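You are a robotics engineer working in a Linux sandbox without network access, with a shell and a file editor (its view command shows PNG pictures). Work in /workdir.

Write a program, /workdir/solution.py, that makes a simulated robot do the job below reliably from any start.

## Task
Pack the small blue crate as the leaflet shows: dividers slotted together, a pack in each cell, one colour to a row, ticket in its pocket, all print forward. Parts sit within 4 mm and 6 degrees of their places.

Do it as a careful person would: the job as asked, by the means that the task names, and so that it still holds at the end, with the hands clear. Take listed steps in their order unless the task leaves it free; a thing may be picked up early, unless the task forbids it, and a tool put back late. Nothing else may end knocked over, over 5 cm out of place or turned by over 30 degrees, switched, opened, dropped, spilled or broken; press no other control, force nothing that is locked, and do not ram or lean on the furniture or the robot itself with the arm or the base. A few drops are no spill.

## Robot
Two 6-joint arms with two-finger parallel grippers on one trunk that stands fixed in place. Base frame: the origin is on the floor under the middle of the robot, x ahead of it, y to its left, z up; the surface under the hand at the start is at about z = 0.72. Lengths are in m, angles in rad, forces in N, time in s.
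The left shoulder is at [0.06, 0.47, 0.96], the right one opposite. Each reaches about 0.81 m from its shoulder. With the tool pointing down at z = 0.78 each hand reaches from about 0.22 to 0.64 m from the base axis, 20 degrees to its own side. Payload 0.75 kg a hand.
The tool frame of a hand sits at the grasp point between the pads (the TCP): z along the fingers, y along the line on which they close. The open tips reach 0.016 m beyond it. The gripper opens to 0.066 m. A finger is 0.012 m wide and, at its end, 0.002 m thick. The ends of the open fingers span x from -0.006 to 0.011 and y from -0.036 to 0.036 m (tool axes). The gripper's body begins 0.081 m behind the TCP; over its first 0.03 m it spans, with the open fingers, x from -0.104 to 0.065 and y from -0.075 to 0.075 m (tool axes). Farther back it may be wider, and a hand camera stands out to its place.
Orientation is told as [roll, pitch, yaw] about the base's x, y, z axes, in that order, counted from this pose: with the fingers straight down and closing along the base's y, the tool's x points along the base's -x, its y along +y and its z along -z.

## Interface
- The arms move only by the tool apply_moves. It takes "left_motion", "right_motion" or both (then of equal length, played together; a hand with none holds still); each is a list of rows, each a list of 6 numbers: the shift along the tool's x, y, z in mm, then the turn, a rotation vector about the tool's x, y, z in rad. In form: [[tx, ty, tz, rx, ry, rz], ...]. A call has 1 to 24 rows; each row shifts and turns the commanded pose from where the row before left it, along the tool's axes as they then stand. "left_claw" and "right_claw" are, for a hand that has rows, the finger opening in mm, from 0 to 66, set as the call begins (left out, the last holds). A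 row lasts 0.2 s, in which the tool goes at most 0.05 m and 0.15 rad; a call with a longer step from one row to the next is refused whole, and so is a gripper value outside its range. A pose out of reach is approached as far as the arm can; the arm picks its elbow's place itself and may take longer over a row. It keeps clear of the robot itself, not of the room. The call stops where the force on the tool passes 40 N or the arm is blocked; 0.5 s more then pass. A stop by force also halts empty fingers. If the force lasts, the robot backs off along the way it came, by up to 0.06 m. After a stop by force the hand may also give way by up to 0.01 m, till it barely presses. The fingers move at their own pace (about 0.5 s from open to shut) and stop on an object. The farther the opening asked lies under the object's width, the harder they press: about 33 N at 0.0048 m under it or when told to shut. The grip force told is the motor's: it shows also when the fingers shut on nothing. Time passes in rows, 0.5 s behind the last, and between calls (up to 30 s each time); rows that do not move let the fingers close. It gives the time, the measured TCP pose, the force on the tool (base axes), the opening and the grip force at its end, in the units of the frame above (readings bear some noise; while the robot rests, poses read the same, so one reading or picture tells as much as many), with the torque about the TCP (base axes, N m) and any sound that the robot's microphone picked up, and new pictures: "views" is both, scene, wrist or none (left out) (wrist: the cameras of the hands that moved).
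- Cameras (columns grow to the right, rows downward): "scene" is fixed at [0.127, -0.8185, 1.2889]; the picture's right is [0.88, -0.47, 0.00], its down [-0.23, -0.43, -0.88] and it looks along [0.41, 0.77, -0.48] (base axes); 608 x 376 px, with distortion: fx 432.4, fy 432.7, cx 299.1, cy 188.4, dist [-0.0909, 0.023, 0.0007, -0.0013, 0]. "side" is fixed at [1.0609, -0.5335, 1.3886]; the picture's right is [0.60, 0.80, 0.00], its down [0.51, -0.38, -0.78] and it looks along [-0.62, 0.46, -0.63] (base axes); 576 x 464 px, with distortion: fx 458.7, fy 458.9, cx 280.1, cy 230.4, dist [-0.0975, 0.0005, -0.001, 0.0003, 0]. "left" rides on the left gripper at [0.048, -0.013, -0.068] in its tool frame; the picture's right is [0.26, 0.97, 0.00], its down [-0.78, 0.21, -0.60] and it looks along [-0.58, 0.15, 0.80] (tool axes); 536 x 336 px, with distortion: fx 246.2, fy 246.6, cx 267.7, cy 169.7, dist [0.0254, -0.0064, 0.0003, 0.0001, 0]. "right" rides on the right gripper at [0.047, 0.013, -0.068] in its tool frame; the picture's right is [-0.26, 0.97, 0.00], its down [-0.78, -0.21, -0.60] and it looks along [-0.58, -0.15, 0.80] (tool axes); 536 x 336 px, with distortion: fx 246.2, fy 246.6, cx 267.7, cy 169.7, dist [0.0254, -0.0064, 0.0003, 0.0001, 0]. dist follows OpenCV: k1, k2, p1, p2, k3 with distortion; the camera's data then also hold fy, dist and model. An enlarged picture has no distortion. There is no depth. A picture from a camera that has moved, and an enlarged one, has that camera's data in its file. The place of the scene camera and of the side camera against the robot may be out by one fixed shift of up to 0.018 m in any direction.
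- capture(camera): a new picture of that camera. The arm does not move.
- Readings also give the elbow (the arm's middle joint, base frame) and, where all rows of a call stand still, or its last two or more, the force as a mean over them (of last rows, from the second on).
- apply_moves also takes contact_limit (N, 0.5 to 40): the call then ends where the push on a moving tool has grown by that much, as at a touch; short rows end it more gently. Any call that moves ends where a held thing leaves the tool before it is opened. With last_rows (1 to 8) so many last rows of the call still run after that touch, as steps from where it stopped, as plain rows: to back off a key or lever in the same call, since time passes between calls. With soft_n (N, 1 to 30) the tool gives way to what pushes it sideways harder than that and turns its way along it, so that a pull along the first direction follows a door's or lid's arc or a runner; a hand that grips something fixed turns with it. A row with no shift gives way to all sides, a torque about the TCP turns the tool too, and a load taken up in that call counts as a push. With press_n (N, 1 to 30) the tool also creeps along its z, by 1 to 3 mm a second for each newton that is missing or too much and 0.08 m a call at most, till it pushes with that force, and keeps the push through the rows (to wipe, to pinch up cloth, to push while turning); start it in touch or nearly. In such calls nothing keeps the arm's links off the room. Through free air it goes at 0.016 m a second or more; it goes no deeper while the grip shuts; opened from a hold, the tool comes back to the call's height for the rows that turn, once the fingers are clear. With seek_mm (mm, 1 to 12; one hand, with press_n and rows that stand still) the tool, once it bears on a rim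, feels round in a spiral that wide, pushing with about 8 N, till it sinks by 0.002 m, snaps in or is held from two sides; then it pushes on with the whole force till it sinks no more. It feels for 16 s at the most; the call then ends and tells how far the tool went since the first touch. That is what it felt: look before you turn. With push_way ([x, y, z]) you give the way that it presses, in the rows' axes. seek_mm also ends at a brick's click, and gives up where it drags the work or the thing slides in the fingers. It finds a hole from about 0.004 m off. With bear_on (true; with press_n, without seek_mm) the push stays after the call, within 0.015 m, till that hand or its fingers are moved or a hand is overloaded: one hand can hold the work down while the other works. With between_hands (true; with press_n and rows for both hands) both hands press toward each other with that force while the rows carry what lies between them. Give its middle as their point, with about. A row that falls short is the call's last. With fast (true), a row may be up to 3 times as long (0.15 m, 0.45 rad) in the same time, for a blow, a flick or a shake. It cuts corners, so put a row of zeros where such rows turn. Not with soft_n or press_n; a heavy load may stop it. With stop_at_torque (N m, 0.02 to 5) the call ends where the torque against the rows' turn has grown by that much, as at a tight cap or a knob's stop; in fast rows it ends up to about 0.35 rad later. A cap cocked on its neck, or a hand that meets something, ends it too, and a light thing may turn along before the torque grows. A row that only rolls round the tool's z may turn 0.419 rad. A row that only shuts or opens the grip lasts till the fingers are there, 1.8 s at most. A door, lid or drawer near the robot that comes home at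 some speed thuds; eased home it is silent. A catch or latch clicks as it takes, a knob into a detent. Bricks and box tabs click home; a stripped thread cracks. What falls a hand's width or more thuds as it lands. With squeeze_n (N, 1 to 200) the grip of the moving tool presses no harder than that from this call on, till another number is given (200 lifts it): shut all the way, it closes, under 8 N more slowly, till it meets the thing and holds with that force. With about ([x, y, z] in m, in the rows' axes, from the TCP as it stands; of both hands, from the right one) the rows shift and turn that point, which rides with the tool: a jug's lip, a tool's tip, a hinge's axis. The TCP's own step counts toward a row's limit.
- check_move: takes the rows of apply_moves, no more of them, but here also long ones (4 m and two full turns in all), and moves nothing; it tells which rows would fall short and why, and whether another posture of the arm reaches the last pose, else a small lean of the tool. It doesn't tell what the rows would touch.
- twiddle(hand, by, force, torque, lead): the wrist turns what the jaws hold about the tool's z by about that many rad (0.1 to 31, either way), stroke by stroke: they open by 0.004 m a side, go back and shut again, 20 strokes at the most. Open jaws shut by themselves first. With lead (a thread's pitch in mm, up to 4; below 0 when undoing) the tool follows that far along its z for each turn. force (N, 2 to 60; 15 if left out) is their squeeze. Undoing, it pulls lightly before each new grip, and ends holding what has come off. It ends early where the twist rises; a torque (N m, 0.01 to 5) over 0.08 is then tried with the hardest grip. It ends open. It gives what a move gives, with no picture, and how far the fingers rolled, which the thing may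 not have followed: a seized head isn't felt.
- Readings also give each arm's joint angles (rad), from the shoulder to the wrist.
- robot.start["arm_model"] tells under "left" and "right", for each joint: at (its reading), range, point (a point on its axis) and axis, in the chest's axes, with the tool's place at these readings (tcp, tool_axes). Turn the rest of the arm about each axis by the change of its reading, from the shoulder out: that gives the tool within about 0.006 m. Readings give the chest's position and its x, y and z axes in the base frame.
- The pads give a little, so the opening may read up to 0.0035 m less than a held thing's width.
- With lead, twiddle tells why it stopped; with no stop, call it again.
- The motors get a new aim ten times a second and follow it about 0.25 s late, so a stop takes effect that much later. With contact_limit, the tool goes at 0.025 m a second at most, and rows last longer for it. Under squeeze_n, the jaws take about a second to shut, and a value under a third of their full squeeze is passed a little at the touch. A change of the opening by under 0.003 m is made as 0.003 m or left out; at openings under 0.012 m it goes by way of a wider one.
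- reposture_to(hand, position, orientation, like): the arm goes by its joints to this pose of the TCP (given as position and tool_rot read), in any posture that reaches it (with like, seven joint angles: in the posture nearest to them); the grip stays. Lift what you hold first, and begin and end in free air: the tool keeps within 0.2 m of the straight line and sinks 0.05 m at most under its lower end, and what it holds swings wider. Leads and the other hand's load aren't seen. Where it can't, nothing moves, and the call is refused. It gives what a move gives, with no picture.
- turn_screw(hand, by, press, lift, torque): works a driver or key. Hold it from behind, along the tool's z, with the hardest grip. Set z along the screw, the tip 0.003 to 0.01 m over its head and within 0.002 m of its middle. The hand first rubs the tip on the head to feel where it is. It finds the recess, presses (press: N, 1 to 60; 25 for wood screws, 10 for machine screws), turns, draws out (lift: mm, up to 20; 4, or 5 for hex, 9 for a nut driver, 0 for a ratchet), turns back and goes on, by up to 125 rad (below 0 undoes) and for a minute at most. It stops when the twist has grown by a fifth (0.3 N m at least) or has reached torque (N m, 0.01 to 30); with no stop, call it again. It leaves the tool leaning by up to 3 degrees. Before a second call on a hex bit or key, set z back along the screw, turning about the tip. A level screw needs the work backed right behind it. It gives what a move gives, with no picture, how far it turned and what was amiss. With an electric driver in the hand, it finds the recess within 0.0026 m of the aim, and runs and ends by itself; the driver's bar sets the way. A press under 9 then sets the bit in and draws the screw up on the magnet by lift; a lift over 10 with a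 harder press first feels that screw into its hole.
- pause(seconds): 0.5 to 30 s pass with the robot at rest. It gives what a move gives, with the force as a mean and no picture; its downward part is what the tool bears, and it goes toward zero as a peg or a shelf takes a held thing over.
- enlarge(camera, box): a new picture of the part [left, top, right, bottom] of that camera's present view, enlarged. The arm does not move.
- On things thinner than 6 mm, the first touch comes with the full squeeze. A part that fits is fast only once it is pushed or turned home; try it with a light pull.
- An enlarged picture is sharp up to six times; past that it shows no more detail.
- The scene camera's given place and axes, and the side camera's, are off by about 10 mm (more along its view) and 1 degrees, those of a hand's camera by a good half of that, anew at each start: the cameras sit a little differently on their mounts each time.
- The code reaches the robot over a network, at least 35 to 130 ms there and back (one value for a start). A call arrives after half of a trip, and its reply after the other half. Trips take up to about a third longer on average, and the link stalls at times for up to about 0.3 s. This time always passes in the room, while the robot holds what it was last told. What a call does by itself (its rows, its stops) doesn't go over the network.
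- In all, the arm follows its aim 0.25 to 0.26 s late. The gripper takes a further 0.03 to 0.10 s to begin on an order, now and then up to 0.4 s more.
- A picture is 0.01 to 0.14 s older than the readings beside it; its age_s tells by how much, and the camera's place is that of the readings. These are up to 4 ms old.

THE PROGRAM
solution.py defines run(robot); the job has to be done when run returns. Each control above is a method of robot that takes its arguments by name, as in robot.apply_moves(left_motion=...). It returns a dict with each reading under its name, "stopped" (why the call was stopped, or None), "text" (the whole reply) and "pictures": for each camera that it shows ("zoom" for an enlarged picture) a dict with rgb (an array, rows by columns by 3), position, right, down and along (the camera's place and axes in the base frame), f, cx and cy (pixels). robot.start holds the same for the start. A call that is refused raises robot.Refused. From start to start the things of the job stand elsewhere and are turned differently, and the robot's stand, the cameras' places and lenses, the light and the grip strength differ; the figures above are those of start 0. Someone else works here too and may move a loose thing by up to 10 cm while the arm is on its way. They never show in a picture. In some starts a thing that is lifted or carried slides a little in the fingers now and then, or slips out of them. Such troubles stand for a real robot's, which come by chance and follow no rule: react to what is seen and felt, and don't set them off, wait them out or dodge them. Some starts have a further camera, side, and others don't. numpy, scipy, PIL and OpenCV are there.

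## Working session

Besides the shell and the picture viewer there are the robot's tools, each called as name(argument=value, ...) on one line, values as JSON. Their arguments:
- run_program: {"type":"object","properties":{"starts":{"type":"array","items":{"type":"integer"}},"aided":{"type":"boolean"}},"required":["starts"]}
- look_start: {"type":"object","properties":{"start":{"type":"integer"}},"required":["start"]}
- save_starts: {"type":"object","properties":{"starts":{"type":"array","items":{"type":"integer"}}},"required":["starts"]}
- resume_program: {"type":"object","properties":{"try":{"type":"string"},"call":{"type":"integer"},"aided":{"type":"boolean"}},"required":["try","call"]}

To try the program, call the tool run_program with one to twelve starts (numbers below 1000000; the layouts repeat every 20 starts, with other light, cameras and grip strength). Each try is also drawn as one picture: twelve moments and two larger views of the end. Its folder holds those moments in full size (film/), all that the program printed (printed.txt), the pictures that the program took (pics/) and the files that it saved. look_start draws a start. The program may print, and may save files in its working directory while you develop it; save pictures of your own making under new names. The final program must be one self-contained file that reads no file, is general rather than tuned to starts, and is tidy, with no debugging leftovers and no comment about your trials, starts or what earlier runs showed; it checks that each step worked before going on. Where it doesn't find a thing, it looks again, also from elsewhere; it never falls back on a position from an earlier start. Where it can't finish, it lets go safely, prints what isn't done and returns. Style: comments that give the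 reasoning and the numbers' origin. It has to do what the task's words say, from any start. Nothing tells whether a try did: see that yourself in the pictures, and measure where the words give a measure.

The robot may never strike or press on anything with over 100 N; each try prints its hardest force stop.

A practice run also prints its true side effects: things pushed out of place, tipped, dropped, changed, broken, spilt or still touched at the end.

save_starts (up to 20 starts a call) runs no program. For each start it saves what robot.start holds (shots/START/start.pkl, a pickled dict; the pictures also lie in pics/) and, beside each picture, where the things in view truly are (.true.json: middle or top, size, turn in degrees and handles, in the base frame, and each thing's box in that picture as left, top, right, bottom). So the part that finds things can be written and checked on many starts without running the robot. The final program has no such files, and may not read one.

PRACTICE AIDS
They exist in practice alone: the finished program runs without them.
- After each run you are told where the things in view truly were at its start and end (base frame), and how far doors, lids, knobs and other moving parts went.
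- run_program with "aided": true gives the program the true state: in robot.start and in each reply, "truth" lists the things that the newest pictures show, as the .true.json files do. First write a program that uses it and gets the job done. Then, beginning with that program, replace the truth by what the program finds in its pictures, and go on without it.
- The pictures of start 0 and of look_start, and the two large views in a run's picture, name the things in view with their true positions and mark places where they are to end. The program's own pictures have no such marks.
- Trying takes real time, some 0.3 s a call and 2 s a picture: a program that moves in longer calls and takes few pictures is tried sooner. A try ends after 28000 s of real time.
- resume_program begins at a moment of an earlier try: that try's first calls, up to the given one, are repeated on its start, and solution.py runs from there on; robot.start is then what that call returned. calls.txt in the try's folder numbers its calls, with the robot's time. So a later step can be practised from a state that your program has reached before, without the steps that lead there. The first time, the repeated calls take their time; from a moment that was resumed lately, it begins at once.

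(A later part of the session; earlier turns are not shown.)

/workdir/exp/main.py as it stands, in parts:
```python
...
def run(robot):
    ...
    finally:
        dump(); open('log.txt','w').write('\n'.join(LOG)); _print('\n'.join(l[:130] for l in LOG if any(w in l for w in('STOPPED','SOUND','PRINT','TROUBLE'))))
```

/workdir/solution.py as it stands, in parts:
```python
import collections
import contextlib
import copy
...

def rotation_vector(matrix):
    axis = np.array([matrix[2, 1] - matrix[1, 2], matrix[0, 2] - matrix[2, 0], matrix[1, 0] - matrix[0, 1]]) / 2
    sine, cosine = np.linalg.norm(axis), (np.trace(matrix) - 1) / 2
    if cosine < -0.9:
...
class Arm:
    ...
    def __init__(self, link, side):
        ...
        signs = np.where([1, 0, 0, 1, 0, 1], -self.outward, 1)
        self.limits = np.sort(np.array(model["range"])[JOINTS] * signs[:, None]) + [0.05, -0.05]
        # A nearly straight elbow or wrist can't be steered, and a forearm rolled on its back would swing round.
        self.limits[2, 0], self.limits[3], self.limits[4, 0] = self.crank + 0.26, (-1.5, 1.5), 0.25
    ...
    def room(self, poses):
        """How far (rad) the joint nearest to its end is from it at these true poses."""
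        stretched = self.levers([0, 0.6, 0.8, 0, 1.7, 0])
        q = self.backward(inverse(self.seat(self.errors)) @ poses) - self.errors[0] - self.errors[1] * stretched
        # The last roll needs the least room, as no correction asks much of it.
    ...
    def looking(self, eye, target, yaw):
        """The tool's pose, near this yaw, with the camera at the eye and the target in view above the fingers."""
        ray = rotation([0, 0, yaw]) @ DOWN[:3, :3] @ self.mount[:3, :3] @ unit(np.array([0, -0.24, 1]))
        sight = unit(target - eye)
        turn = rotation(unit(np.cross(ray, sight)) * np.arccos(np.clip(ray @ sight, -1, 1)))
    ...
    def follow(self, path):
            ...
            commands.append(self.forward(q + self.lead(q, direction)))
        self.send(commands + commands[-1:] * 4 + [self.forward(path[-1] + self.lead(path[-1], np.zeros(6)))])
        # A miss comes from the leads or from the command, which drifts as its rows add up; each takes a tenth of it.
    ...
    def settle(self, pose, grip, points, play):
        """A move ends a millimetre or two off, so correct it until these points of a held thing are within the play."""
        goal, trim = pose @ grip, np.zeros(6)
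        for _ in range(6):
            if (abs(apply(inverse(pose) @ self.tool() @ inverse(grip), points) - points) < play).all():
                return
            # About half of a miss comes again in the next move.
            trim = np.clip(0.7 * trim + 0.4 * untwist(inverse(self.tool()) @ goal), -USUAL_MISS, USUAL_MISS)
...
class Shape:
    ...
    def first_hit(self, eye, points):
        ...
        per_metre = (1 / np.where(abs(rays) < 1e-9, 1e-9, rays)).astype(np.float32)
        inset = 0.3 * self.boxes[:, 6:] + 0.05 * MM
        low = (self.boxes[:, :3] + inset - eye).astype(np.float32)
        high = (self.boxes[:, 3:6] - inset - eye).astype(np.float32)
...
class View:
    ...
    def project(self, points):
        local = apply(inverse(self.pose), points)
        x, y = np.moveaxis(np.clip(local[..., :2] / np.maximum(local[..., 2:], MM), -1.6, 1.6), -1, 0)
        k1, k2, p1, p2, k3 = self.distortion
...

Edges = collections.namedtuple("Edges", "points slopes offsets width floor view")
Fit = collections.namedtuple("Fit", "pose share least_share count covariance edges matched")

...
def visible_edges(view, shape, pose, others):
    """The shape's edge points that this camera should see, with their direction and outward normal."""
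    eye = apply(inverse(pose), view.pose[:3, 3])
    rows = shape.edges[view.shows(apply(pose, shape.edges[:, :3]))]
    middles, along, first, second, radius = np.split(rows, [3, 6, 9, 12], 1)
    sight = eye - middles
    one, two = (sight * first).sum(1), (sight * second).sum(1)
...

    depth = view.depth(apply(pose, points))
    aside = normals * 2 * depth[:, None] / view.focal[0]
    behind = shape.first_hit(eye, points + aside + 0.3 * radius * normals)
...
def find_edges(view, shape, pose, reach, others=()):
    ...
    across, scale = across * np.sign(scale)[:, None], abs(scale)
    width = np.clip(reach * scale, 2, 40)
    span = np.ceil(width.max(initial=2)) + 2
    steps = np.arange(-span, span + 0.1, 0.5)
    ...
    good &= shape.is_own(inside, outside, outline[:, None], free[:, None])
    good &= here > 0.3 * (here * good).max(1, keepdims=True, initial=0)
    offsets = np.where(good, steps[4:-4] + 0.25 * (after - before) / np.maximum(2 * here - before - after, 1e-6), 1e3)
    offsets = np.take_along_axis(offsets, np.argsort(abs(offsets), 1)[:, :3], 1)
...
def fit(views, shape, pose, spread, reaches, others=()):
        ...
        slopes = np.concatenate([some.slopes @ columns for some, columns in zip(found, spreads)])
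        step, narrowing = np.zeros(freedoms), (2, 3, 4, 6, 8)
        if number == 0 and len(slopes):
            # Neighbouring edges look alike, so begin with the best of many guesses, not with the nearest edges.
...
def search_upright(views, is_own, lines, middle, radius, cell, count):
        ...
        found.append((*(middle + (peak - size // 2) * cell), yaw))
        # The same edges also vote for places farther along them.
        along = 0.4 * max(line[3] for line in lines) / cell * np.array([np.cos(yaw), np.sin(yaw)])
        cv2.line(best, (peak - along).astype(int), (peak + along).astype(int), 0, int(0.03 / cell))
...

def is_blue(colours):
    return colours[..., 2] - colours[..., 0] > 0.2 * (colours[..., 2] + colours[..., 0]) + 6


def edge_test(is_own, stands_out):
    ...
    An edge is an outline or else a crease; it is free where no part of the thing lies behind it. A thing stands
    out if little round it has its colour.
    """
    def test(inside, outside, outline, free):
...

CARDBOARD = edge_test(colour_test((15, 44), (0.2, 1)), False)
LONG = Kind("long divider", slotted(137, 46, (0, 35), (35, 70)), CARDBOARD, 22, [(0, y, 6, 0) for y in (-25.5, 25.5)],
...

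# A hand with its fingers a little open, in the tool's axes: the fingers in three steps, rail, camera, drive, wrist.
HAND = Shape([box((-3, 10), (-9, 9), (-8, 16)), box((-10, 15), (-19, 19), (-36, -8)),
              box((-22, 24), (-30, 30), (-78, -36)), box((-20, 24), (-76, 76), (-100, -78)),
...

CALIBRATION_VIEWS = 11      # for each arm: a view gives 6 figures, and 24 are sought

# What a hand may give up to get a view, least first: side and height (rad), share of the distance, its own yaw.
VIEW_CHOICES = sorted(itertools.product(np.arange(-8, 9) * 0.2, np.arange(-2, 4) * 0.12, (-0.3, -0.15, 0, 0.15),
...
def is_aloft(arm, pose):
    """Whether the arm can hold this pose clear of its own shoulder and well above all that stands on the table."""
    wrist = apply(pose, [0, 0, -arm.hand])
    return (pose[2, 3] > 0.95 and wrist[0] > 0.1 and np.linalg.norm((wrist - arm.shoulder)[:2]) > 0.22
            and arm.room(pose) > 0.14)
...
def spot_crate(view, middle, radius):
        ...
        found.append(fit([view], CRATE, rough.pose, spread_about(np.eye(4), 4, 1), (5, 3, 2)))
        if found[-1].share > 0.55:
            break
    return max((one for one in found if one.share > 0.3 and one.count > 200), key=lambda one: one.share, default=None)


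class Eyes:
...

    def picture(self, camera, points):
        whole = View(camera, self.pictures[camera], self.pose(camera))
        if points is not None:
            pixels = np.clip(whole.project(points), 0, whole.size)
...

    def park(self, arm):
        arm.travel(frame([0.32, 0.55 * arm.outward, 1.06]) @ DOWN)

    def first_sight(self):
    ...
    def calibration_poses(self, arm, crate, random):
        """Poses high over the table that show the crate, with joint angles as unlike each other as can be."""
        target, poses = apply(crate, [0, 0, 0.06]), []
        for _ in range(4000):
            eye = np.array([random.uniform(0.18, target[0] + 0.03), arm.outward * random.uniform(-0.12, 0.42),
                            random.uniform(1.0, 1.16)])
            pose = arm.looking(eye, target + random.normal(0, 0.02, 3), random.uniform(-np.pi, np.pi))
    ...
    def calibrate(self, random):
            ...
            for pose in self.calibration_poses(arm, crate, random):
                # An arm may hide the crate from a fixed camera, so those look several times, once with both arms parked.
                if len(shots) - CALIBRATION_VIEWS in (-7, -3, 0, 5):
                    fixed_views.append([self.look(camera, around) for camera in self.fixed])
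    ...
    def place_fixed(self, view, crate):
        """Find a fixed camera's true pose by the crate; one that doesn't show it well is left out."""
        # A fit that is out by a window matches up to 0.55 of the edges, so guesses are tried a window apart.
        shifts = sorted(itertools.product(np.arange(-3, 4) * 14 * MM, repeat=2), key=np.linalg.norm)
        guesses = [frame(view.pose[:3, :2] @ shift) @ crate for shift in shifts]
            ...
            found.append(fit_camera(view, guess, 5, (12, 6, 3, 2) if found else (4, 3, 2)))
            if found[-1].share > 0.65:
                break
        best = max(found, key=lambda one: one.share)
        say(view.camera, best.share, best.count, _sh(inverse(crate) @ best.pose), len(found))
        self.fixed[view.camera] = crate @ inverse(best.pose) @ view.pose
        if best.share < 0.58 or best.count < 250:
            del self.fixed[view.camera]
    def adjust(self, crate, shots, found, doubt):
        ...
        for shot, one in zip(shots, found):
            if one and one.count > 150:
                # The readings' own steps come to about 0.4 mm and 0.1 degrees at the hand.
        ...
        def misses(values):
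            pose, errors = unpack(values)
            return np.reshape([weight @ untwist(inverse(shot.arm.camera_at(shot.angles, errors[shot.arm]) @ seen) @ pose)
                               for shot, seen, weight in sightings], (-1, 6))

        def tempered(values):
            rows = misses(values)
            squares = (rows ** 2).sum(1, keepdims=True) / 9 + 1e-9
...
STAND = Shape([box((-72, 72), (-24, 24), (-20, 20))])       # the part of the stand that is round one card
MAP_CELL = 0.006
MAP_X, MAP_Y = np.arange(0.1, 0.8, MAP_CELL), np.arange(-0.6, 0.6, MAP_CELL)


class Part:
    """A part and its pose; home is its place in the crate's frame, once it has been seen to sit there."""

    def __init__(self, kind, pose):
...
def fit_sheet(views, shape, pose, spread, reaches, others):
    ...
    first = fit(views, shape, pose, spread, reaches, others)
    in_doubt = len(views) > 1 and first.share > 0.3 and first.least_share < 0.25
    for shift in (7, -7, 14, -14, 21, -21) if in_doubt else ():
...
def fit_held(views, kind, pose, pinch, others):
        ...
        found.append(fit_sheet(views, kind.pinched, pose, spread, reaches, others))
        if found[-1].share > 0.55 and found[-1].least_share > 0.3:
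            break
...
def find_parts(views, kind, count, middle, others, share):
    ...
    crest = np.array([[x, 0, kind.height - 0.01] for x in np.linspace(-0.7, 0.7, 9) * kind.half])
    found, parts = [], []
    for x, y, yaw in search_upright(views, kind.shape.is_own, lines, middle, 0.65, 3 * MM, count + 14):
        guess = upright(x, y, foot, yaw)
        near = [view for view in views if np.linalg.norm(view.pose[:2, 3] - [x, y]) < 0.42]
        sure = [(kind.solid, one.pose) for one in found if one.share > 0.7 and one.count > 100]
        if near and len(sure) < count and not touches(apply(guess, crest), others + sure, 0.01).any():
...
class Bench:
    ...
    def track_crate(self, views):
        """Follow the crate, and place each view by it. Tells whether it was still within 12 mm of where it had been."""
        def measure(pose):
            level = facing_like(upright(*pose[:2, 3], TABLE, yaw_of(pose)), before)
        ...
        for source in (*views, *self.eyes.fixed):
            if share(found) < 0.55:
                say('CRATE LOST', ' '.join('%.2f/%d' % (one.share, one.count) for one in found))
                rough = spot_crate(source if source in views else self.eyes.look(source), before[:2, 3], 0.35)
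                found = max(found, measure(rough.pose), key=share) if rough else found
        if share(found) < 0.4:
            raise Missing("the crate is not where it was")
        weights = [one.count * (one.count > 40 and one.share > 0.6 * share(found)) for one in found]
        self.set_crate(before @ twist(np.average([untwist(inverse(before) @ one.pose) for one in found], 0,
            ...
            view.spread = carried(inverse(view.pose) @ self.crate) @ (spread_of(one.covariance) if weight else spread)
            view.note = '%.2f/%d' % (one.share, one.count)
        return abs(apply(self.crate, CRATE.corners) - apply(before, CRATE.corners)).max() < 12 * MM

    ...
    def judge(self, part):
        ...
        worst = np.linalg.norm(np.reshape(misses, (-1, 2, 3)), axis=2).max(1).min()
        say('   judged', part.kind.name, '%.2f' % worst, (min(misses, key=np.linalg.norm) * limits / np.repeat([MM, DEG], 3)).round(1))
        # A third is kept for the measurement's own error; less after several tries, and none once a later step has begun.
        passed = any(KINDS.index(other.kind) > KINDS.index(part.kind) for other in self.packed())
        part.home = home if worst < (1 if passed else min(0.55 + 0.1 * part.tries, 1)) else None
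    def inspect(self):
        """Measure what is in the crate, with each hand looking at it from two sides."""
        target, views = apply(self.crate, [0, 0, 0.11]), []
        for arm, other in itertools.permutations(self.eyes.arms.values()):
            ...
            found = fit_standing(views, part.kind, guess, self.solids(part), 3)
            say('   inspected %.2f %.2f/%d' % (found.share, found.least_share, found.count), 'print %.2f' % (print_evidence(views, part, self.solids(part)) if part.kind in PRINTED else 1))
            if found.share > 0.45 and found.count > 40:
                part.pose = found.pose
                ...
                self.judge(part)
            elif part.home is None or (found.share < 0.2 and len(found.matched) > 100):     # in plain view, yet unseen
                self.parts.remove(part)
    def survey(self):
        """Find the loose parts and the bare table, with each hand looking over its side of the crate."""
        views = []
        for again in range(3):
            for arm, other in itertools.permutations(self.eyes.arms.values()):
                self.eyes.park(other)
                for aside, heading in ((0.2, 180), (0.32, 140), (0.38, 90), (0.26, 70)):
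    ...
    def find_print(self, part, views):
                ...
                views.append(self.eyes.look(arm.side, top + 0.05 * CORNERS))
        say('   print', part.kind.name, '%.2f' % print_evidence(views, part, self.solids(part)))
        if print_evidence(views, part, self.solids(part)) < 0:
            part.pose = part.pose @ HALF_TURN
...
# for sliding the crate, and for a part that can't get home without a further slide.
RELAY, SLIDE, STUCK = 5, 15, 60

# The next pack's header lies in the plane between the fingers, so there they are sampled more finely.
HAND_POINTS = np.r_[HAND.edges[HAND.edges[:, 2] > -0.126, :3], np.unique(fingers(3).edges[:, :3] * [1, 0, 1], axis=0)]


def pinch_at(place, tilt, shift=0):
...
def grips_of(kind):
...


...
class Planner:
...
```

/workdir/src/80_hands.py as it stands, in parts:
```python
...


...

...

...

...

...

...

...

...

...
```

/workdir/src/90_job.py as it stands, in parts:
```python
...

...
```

```bash
cd /workdir; rm -rf src_020; cp -r src src_020; cd tools; python - <<'EOF'
from ed import *
# ---------------- 10
sub('10','import collections\n','''"""Packs the small blue crate: two long and two short dividers, nine packs in three rows, and the ticket.

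The parts have a millimetre or two of play, while arms and cameras are several millimetres and degrees from where they
are said to be. So the crate, which has many sharp edges, serves as the yardstick for everything:

1. Each hand views the crate from many postures. That gives the errors of the arms and the cameras.
2. The hands look over the table for the loose parts, the side that their print is on, and bare places.
3. Each part is pinched by its top and lowered by stages, and at each stage it is measured against the crate. Where no
   hand reaches both a part and its place, the crate is slid nearer or a pack is stood on the table for a new grip.
4. A part is measured again once it is let go, and so is the crate's content after each step of the leaflet. What is
   off its place is set right. After a setback the hands are cleared and everything is looked at anew.
"""

import collections
''','''def rotation_vector(matrix):
''','''def rotation_vector(matrix):
    """OpenCV rounds very small turns to none, which would spoil derivatives, so it is used only near a half turn."""
''')
# ---------------- 20
sub('20','''        self.limits = np.sort(np.array(model["range"])[JOINTS] * signs[:, None]) + [0.05, -0.05]
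''','''        self.limits = np.sort(np.array(model["range"])[JOINTS] * signs[:, None]) + [0.05, -0.05]    # room for leads
''','''        stretched = self.levers([0, 0.6, 0.8, 0, 1.7, 0])
''','''        stretched = self.levers([0, 0.6, 0.8, 0, 1.7, 0])       # reach runs out in about this posture
''','''        ray = rotation([0, 0, yaw]) @ DOWN[:3, :3] @ self.mount[:3, :3] @ unit(np.array([0, -0.24, 1]))
''','''        # The fingers fill the picture's lower third; the middle of the rest is 0.24 focal lengths above its centre.
        ray = rotation([0, 0, yaw]) @ DOWN[:3, :3] @ self.mount[:3, :3] @ unit(np.array([0, -0.24, 1]))
''','''        self.send(commands + commands[-1:] * 4 + [''','''        # Four still rows are three times the arm's lag.
        self.send(commands + commands[-1:] * 4 + [''',
'''        """A move ends a millimetre or two off, so correct it until these points of a held thing are within the play."""
''','''        """A move ends a millimetre or two off; correct it until these points of a held thing are within the play."""
''','''            if (abs(apply(inverse(pose) @ self.tool() @ inverse(grip), points) - points) < play).all():
                return
''','''            miss = apply(inverse(pose) @ self.tool() @ inverse(grip), points) - points
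            # A hand that stays much too high rests on something, and correcting would only press on that.
            if (abs(miss) < play).all() or miss[..., 2].min() > 3 * USUAL_MISS[2]:
                return
''')
# ---------------- 30
sub('30','''
Edges = collections.namedtuple(''','''
# Shares of a shape's edges that a fit finds in the pictures. Blur and shade hide about a quarter of them even from a
# right fit; a crate that is out by one of its windows still matches up to 0.55, and any shape about 0.2 by chance.
SURE, GOOD, FAIR, ROUGH, CHANCE = 0.7, 0.55, 0.4, 0.3, 0.2

Edges = collections.namedtuple(''','''        inset = 0.3 * self.boxes[:, 6:] + 0.05 * MM
''','''        inset = 0.3 * self.boxes[:, 6:] + 0.05 * MM         # a rounded edge lies 1 - cos 45 radii inside its box
''','''        x, y = np.moveaxis(np.clip(local[..., :2]''','''        # Far outside the picture the distortion's formula would fold back into it, hence the clipping.
        x, y = np.moveaxis(np.clip(local[..., :2]''','''    """The shape's edge points that this camera should see, with their direction and outward normal."""
''','''    """The shape's edge points that this camera should see, with their direction and outward normal.

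    Also tells which of them are outlines, and which have none of the shape behind them.
    """
''','''    depth = view.depth(apply(pose, points))
    aside =''','''    # An edge is blurred over about two pixels to either side, so that much has to be in view.
    depth = view.depth(apply(pose, points))
    aside =''','''    width = np.clip(reach * scale, 2, 40)
''','''    # The colours across each edge are read every half pixel, on three lines side by side to quieten the grain.
    width = np.clip(reach * scale, 2, 40)
''','''    good &= here > 0.3 * (here * good).max(1, keepdims=True, initial=0)
''','''    good &= here > 0.3 * (here * good).max(1, keepdims=True, initial=0)         # much fainter ones are shading
''','''        step, narrowing = np.zeros(freedoms), (2, 3, 4, 6, 8)
''','''        step, narrowing = np.zeros(freedoms), (2, 3, 4, 6, 8)       # edges count within ever less of the reach
''','''        # The same edges also vote for places farther along them.
''','''        # The same edges also vote for places farther along them. Across, the cards stand 0.04 m apart.
''')
# ---------------- 40
sub('40','''def is_blue(colours):
''','''def is_blue(colours):
    """The crate has two to four times as much blue as red; half as much again is more than a colour cast gives."""
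''','''    out if little round it has its colour.
''','''    out if little round it has its colour. Along a crease the top face is the brighter one, by a seventh at least.
''','''CARDBOARD = edge_test(''','''# The hues are read off the pictures and widened for the cameras' colour casts. The homes (x, y, z, yaw) are those of
# the leaflet: cells of 92 x 51 mm on a floor 6 mm thick, green at the back, red at the front.
CARDBOARD = edge_test(''','''# A hand with its fingers a little open, in the tool's axes: the fingers in three steps, rail, camera, drive, wrist.
''','''# The robot's limbs, from its description and as the cameras show them. A hand with its fingers a little open, in the
# tool's axes: the fingers in three steps, rail, camera, drive, wrist.
''')
# ---------------- 50
sub('50','''    """Whether the arm can hold this pose clear of its own shoulder and well above all that stands on the table."""
''','''    """Whether the arm can hold this pose clear of its own shoulder, with the fingertips 7 cm above the packs."""
''','found[-1].share > 0.55:','found[-1].share > GOOD:',
'''    return max((one for one in found if one.share > 0.3 and one.count > 200), key=lambda one: one.share, default=None)
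''','''    found = [one for one in found if one.share > ROUGH and one.count > CRATE_POINTS]
    return max(found, key=lambda one: one.share, default=None)
''','''and 24 are sought
''','''and 24 are sought
CRATE_POINTS = 200          # a whole view of the crate matches about 1000 edge points; this many still fix it
''','''    def picture(self, camera, points):
''','''    def picture(self, camera, points):
        """The camera's whole picture, or the part of it round these points; that is sharp up to six times."""
''','''    def park(self, arm):
''','''    def park(self, arm):
        """Stand a hand high in front of its own shoulder, out of the other one's way."""
''','''        """Poses high over the table that show the crate, with joint angles as unlike each other as can be."""
''','''        """Poses high over the table that show the crate, with joint angles as unlike each other as can be.

        They keep to the near side of the crate, as tall things stand behind it, and to where it fills much of a view.
        """
''','''                # An arm may hide the crate from a fixed camera, so those look several times, once with both arms parked.
''','''                # An arm may hide the crate from a fixed camera, so those look four times, once with both arms parked.
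''','''        # A fit that is out by a window matches up to 0.55 of the edges, so guesses are tried a window apart.
''','''        # A fit easily settles one window (14 mm) off, so guesses are tried that far apart.
''','found[-1].share > 0.65:','found[-1].share > SURE:',
'''        say(view.camera, best.share, best.count, _sh(inverse(crate) @ best.pose), len(found))
''','','best.share < 0.58 or best.count < 250','best.share < 1.05 * GOOD or best.count < CRATE_POINTS',
'one.count > 150:','one.count > 0.75 * CRATE_POINTS:',
'''            return np.reshape([weight @ untwist(inverse(shot.arm.camera_at(shot.angles, errors[shot.arm]) @ seen) @ pose)
                               for shot, seen, weight in sightings], (-1, 6))

        def tempered(values):
''','''            return np.reshape([weight @ untwist(inverse(arm.camera_at(angles, errors[arm]) @ seen) @ pose)
                               for (_, arm, angles), seen, weight in sightings], (-1, 6))

        def tempered(values):
            """A view that is out by over three standard deviations counts less and less; the errors count too."""
''')
# ---------------- 60
sub('60','''    """A part and its pose; home is its place in the crate's frame, once it has been seen to sit there."""
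''','''    """A part and its pose. home is its place in the crate's frame, once it has been seen to sit there."""
''','first.share > 0.3 and','first.share > ROUGH and','found[-1].share > 0.55 and found[-1].least_share > 0.3:','found[-1].share > GOOD and found[-1].least_share > ROUGH:',
'one.share > 0.7 and one.count > 100','one.share > SURE and one.count > 100',
'''    found, parts = [], []
''','''    found, parts = [], []
    # Other things have edges of these colours too, so there are spare guesses. A whole top in one view gives about
    # 40 edge points, and a part has to show in two views at least.
''',
'''            if share(found) < 0.55:
                say('CRATE LOST', ' '.join('%.2f/%d' % (one.share, one.count) for one in found))
''','''            if share(found) < GOOD:
''','if share(found) < 0.4:','if share(found) < FAIR:',
'''        weights = [one.count * (one.count > 40''','''        # A view that shows little of the crate, or matches much worse than the others, stays where its arm has it.
        weights = [one.count * (one.count > 40''',
'''            view.note = '%.2f/%d' % (one.share, one.count)
''','',
'''        """Follow the crate, and place each view by it. Tells whether it was still within 12 mm of where it had been."""
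''','''        """Follow the crate, and place each view by it. Tells whether it has stayed, within a nudge of 12 mm."""
''',
'''        say('   judged', part.kind.name, '%.2f' % worst, (min(misses, key=np.linalg.norm) * limits / np.repeat([MM, DEG], 3)).round(1))
        # A third is kept for the measurement's own error; less after several tries, and none once a later step has begun.
''','''        # A third is kept for the measurement's own error; less with each try, and none once a later step has begun.
''','''            say('   inspected %.2f %.2f/%d' % (found.share, found.least_share, found.count), 'print %.2f' % (print_evidence(views, part, self.solids(part)) if part.kind in PRINTED else 1))
            if found.share > 0.45 and''','''            if found.share > FAIR and''',
'''(found.share < 0.2 and len(found.matched) > 100):     # in plain view, yet unseen''','''(found.share < CHANCE and len(found.matched) > 100):      # it would have shown''',
'''        say('   print', part.kind.name, '%.2f' % print_evidence(views, part, self.solids(part)))
''','','''        """Measure what is in the crate, with each hand looking at it from two sides."""
''','''        """Measure what is in the crate. Each hand looks from two sides, steeply enough to see over a row of packs."""
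''','''        """Find the loose parts and the bare table, with each hand looking over its side of the crate."""
''','''        """Find the loose parts and the bare table, with each hand looking over its side of the crate.

        While a part is lacking, they look again from other places, and fewer of its edges will do.
        """
''','''MAP_CELL = 0.006
MAP_X, MAP_Y = np.arange(0.1, 0.8, MAP_CELL), np.arange(-0.6, 0.6, MAP_CELL)
''','''MAP_CELL = 0.006
MAP_X, MAP_Y = np.arange(0.1, 0.8, MAP_CELL), np.arange(-0.6, 0.6, MAP_CELL)        # the table, as far as it matters
''')
# ---------------- 70
sub('70','''    return (np.array([pinch_at(upright(0, 0, kind.height - bite, flip), tilt, shift) for flip, tilt, shift, bite in ways]),
            np.array([(tilt / 28) ** 2 + 0.6 * bool(shift) + (bite < kind.bite) for _, tilt, shift, bite in ways]))
''','''    grips = [pinch_at(upright(0, 0, kind.height - bite, flip), tilt, shift) for flip, tilt, shift, bite in ways]
    costs = [(tilt / 28) ** 2 + 0.6 * bool(shift) + (bite < kind.bite) for _, tilt, shift, bite in ways]
    return np.array(grips), np.array(costs)
''','''RELAY, SLIDE, STUCK = 5, 15, 60
''','''RELAY, SLIDE, STUCK = 5, 15, 60

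# The room (rad) that joints keep for corrections: in the next route, in routes after a slide, which may end some
# millimetres off, and at spots on the table, where there is a choice.
ROOM_NOW, ROOM_LATER, ROOM_AMPLE = 0.07, 0.1, 0.14
''','grip_costs(arm, RED, poses, 0.14)','grip_costs(arm, RED, poses, ROOM_AMPLE)','(giver, kind, poses, 0.14,','(giver, kind, poses, ROOM_AMPLE,','(taker, kind, poses, 0.14,','(taker, kind, poses, ROOM_AMPLE,',
'trial.next_route(kind, 0.1)','trial.next_route(kind, ROOM_LATER)',
'''            firsts = [np.min([grip_costs(arm, kind, part.pose, 0.1, bench.solids(part)) for part in bench.loose(kind)], 0)
                      for arm in self.arms]
''','''            firsts = [np.min([grip_costs(arm, kind, part.pose, ROOM_LATER, bench.solids(part))
                              for part in bench.loose(kind)], 0) for arm in self.arms]
''','''                clear = ~touches(apply_each(home @ grips_of(kind)[0], HAND_POINTS), [(CRATE_WALLS, np.eye(4))], 0).any(1)
                costs = [np.minimum(first, RELAY if kind.is_pack else STUCK) + grip_costs(arm, kind, crates @ end, 0.1)
''','''                hands = apply_each(home @ grips_of(kind)[0], HAND_POINTS)
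                clear = ~touches(hands, [(CRATE_WALLS, np.eye(4))], 0).any(1)
                costs = [np.minimum(first, RELAY if kind.is_pack else STUCK)
                         + grip_costs(arm, kind, crates @ end, ROOM_LATER)
''','''        costs = {arm: twisting + tool_costs(arm, tools, 0.1).max(0)
                 + tool_costs(arm, bench.crate @ RIM_GRIPS, 0.1, bench.part_solids())
                 + tool_costs(arm, path[-1] @ RIM_GRIPS, 0.1, bench.part_solids(*bench.packed())) for arm in self.arms}
''','''        costs = {arm: twisting + tool_costs(arm, tools, ROOM_LATER).max(0)
                 + tool_costs(arm, bench.crate @ RIM_GRIPS, ROOM_LATER, bench.part_solids())
                 + tool_costs(arm, path[-1] @ RIM_GRIPS, ROOM_LATER, bench.part_solids(*bench.packed()))
                 for arm in self.arms}
''','''        footprints = apply_each(''','''        # A pack's foot is 76 x 42 mm, and it needs a centimetre of bare table all round.
        footprints = apply_each(''','''        outlines = apply_each(paths, rim[::3] * [1.03, 1.08, 0.5])
''','''        outlines = apply_each(paths, rim[::3] * [1.03, 1.08, 0.5])      # wider by the pocket, and at its height
''','''        """The slides that keep the crate on bare table, each as three poses on the way, and their costs."""
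''','''        """The slides that keep the crate on bare table, each as three poses on the way, and their costs.

        Reach is gained mostly toward the robot. A turn costs as much as a shift by the way that the crate's ends go.
        """
''')
# ---------------- 80
import re
s=open('/workdir/src/80_hands.py').read(); s=re.sub(r'\n +(say\(|self\.note = ).*','',s); open('/workdir/src/80_hands.py','w').write(s)
s=open('/workdir/src/90_job.py').read(); s=re.sub(r'\n +say\(.*','',s); open('/workdir/src/90_job.py','w').write(s)
sub('80',' in the fingers {self.note}"',' in the fingers"','found.share > 0.4 and found.count > 11:','found.share > FAIR and found.count > 11:         # seen edge-on, only its top shows','found.share < 0.4 or','found.share < FAIR or',
'''        aside = max(0.45,''','''        # Either hand, with its wrist, may lean about 0.2 m toward the other.
        aside = max(0.45,''',
'''    def measure_standing(self, part):
''','''    def measure_standing(self, part):
        """Measure the part before the fingers: in the crate with all cameras, elsewhere with the hand's own."""
''','''    def measure_held(self):
''','''    def measure_held(self):
        """Measure where the part truly is, and with that how it sits in the fingers."""
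''','''    def take(self, part, grip):
        arm = self.arm
        arm.set_fingers(26)
''','''    def take(self, part, grip):
        """Look at the part from close by, pinch it, and check that it is between the fingers."""
        arm = self.arm
        arm.set_fingers(GAPE)
''','''    def lift(self):
''','''    def lift(self):
        """Draw the part straight up until it is free, then bring it to carrying height."""
''','''just clear of what they held
''','''just clear of what they held

# Openings (mm): the widest that fits between the cards in their stand, one that frees a pack's header and bag, and
# one that frees a card and still fits between the ticket and the packs.
GAPE, PACK_FREED, CARD_FREED = 26, 24, 14
''','''        self.release(24 if part.kind.is_pack else 14)
''','''        self.release(PACK_FREED if part.kind.is_pack else CARD_FREED)
''','''        arm.set_fingers(26)
        self.measure_standing''','''        arm.set_fingers(GAPE)
        self.measure_standing''','''        if arm.opening() < 14 * MM:
            self.release(14)
''','''        if arm.opening() < CARD_FREED * MM:
            self.release(CARD_FREED)
''','''        if arm.tool()[2, 3] < 0.94:
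            clear = arm.tool() @ DRAWN_BACK
            arm.slide(clear, raised(clear, 0.975 - clear[2, 3]))

    def slide_crate(self, grip, place):
''','''        if arm.tool()[2, 3] < ALOFT - 0.01:
            clear = arm.tool() @ DRAWN_BACK
            arm.slide(clear, raised(clear, ALOFT + 0.025 - clear[2, 3]))

    def slide_crate(self, grip, place):
        """Pinch the crate's rim and slide it over the table, looking at it before and after."""
''')
sub('50','''    """Whether the arm can hold this pose clear of its own shoulder, with the fingertips 7 cm above the packs."""
''','''    """Whether the arm can hold this pose at ease, clear of its own shoulder and well above the things of the job."""
''','pose[2, 3] > 0.95 and','pose[2, 3] > ALOFT and','''CRATE_POINTS = 200 ''','''ALOFT = TABLE + 0.23        # with the tool this high, the fingertips are 7 cm above the packs
CRATE_POINTS = 200 ''')
between('80','    def lower(self','    def let_go','''    def short_of_neighbours(self, goal, grip):
        """The goal, raised until the fingers clear what is packed.

        A part that has slid can bring them down on its neighbour or wedge them in a slot; then it is let go sooner.
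        """
        for other in self.bench.packed():
            points = apply(other.pose, other.kind.shape.edges[:, :3])
            while touches(points, [(fingers(3), self.bench.crate @ goal @ grip)], 2 * MM).any():
                goal = raised(goal, MM)
        return goal

    def lower(self, place, stages, stage):
        """Lower the part by stages. It goes on only where it is seen to be in line, and back where it has caught."""
        arm, bench, kind = self.arm, self.bench, self.part.kind
        self.measure_held()
        for _ in range(len(stages) + 12):       # going back costs two rounds, so this allows for six catches
            height, play = np.split(np.multiply(stages[stage], MM), [1])
            grip = inverse(self.part.pose) @ arm.tool()
            goal = bench.crate @ self.short_of_neighbours(raised(place, height[0] - place[2, 3]), grip)
            tool = goal @ grip
            if arm.room(tool) < -0.05:
                raise Trouble(f"a {kind.name} has slid so that its place is out of reach")
            # The part is brought into line first, within 2 cm of sinking, and then goes straight down.
            arm.slide(raised(tool, max(arm.tool()[2, 3] - tool[2, 3] - 0.02, 0)), tool, row=CREEP if stage else SLOW)
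            arm.settle(goal, grip, kind.foot, 0.8 * play)
            planned = inverse(bench.crate) @ goal
            self.measure_held()
            miss = apply(inverse(bench.crate @ planned) @ self.part.pose, kind.foot) - kind.foot
            if miss[:, 2].max() > play[2] + MM:
                stage = max(stage - 1, 0)
            elif (miss < play).all() and (-miss < play)[:, :2].all():
                if stage == len(stages) - 1:
                    return
                stage += 1
        raise Trouble(f"a {kind.name} does not go in")

    def release(self, opening):
        """Open the fingers. Jammed in a divider's slot they would take it along, so then they rise and try again."""
        arm, start = self.arm, self.arm.tool()
        for height in (6, 12, 18, 0):
            if arm.set_fingers(opening):
                self.part = None
                return
            arm.set_fingers(0)
            arm.slide(raised(start, height * MM), row=CREEP)
        raise Trouble(f"the {arm.side} hand does not open")

''')
sub('80','''            goal = bench.crate @ self.short_of_neighbours(raised(place, height[0] - place[2, 3]), grip)
            tool = goal @ grip
''','''            goal = self.short_of_neighbours(raised(place, height[0] - place[2, 3]), grip)
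            tool = bench.crate @ goal @ grip
''','''            arm.settle(goal, grip, kind.foot, 0.8 * play)
            planned = inverse(bench.crate) @ goal
''','''            arm.settle(bench.crate @ goal, grip, kind.foot, 0.8 * play)
''','bench.crate @ planned','bench.crate @ goal')
# ---------------- 90
sub('90','''        except Trouble as trouble:
            # Still held''','''        except Trouble:
            # Still held''','next_route(kind, 0.07)','next_route(kind, ROOM_NOW)','''MOST_SETBACKS = 8
MOST_STEPS = 40     # there are 14 parts; the rest is for corrections
''','''MOST_SETBACKS = 8               # what fails that often will not come right
MOST_STEPS = 40                 # there are 14 parts; the rest is for corrections
ONTO_TABLE = [(2, 4, 4, 3)]     # on the bare table nothing can catch, so one stage will do
''','[(2, 4, 4, 3)])','ONTO_TABLE)','''class Job:
''','''class Job:
    """The leaflet's steps in their order, each checked before the next."""

''','''    def take_stock(self):
''','''    def take_stock(self):
        """Find the crate, what is in it, and what is still to go in."""
''','''    def carry(self, part, leg, stages):
''','''    def carry(self, part, leg, stages):
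        """Take a part over one leg of its route; one that is nearly there is only shifted."""
''','''        slide = None if route and bench.packed()''','''        # The crate is best slid while it is empty; later only where nothing else helps.
        slide = None if route and bench.packed()''','''            except Trouble as trouble:
                print(f"Setback''','''            except (Trouble, ValueError, cv2.error) as trouble:     # the last two: pictures that give nothing to fit
                print(f"Setback''')
EOF
cat >> ../exp/debug.py <<'EOF'
def _last():
    f=DBG['last']; return '%.2f %.2f/%d'%(f.share,f.least_share,f.count)
def _keep(old,*a):
    DBG['last']=F=old(*a); return F
_wrap(globals(),'fit_standing')(_keep); _wrap(globals(),'fit_held')(_keep)
def dump(): DBG.pop('last',None); pickle.dump(DBG,open('dbg.pkl','wb'))
def _tinit(s,*a): Exception.__init__(s,*a); say('TROUBLE',*a)
Trouble.__init__=_tinit
@_wrap(Hand,'measure_standing')
def _(old,s,part):
    p=part.pose
    try: old(s,part)
    finally: say('   stands',_sh(inverse(p)@part.pose),_last())
@_wrap(Hand,'lower')
def _(old,s,place,*a):
    s._place=place; return old(s,place,*a)
@_wrap(Hand,'measure_held')
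def _(old,s):
    try: old(s)
    finally: say('   held',_sh(inverse(raised(s.bench.crate@s._place,-s._place[2,3]))@s.part.pose),'| grip',_sh(inverse(s.meant)@s.grip),_last(),DBG.get('note'),'room %.2f'%s.arm.room(s.arm.tool()))
@_wrap(Bench,'track_crate')
def _(old,s,views):
    k=len(DBG['fits'])
    try: return old(s,views)
    finally:
        F=DBG['fits'][k:]; DBG['note']=' '.join('%.2f/%d'%(f['share'],f['count']) for f in F[:len(views)])
        if len(F)>len(views): say('CRATE LOST',DBG['note'],_sh(s.crate))
@_wrap(Bench,'judge')
def _(old,s,part):
    h=s.nearest_home(part); old(s,part); m=frame([0,0,part.kind.height/2])
    say('   judged',part.kind.name,'ok' if part.home is not None else 'OFF',_sh(inverse((facing_like(s.crate@h,part.pose) if part.kind in DIVIDERS else s.crate@h)@m)@part.pose@m),_last())
@_wrap(Bench,'find_print')
def _(old,s,part,views):
    old(s,part,views); say('   print',part.kind.name,'%.2f'%print_evidence(views,part,s.solids(part)))
@_wrap(Bench,'inspect')
def _(old,s):
    k=len(s.parts); say('inspect'); old(s)
    if len(s.parts)<k: say('TROUBLE parts gone',k-len(s.parts))
@_wrap(Eyes,'place_fixed')
def _(old,s,view,crate):
    k=len(DBG['fits']); old(s,view,crate); say('fixed',view.camera,view.camera in s.fixed,'%.2f'%max(f['share'] for f in DBG['fits'][k:] if f['shape']=='CRATE'),len(DBG['fits'])-k)
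@_wrap(Job,'carry')
def _(old,s,part,leg,stages):
    say(part.kind.name,leg.arm.side,'from',_sh(part.pose),'to',_sh(leg.place),'grip',_sh(leg.grip)); old(s,part,leg,stages)
@_wrap(Hand,'slide_crate')
def _(old,s,grip,place):
    say('shift',s.arm.side,_sh(s.bench.crate),'->',_sh(s.bench.crate@place),_sh(grip)); old(s,grip,place); say('   now',_sh(s.bench.crate))
EOF
cd ..; sed -i "s/'PRINT','TROUBLE'/'PRINT','TROUBLE','OFF'/" exp/main.py; sh mk.sh; cat src/*.py > /tmp/final.py; python -m pyflakes /tmp/final.py; awk 'length>120{print FILENAME": "FNR": "length}' src/*.py; grep -n "say(\|_sh(\|\.note" src/*.py; python -m pycodestyle --max-line-length=120 /tmp/final.py 2>&1 | head; python -c "
import cv2,numpy as np
print(cv2.Rodrigues(cv2.Rodrigues(np.array([1e-7,0,0.]))[0])[0].ravel())
import solution"
```

```text
src/80_hands.py:86:        self.note_grip(tool)
src/80_hands.py:99:        self.note_grip(arm.tool())
python3.13: No module named pycodestyle
[0. 0. 0.]
python3.13: No module named pyflakes
```

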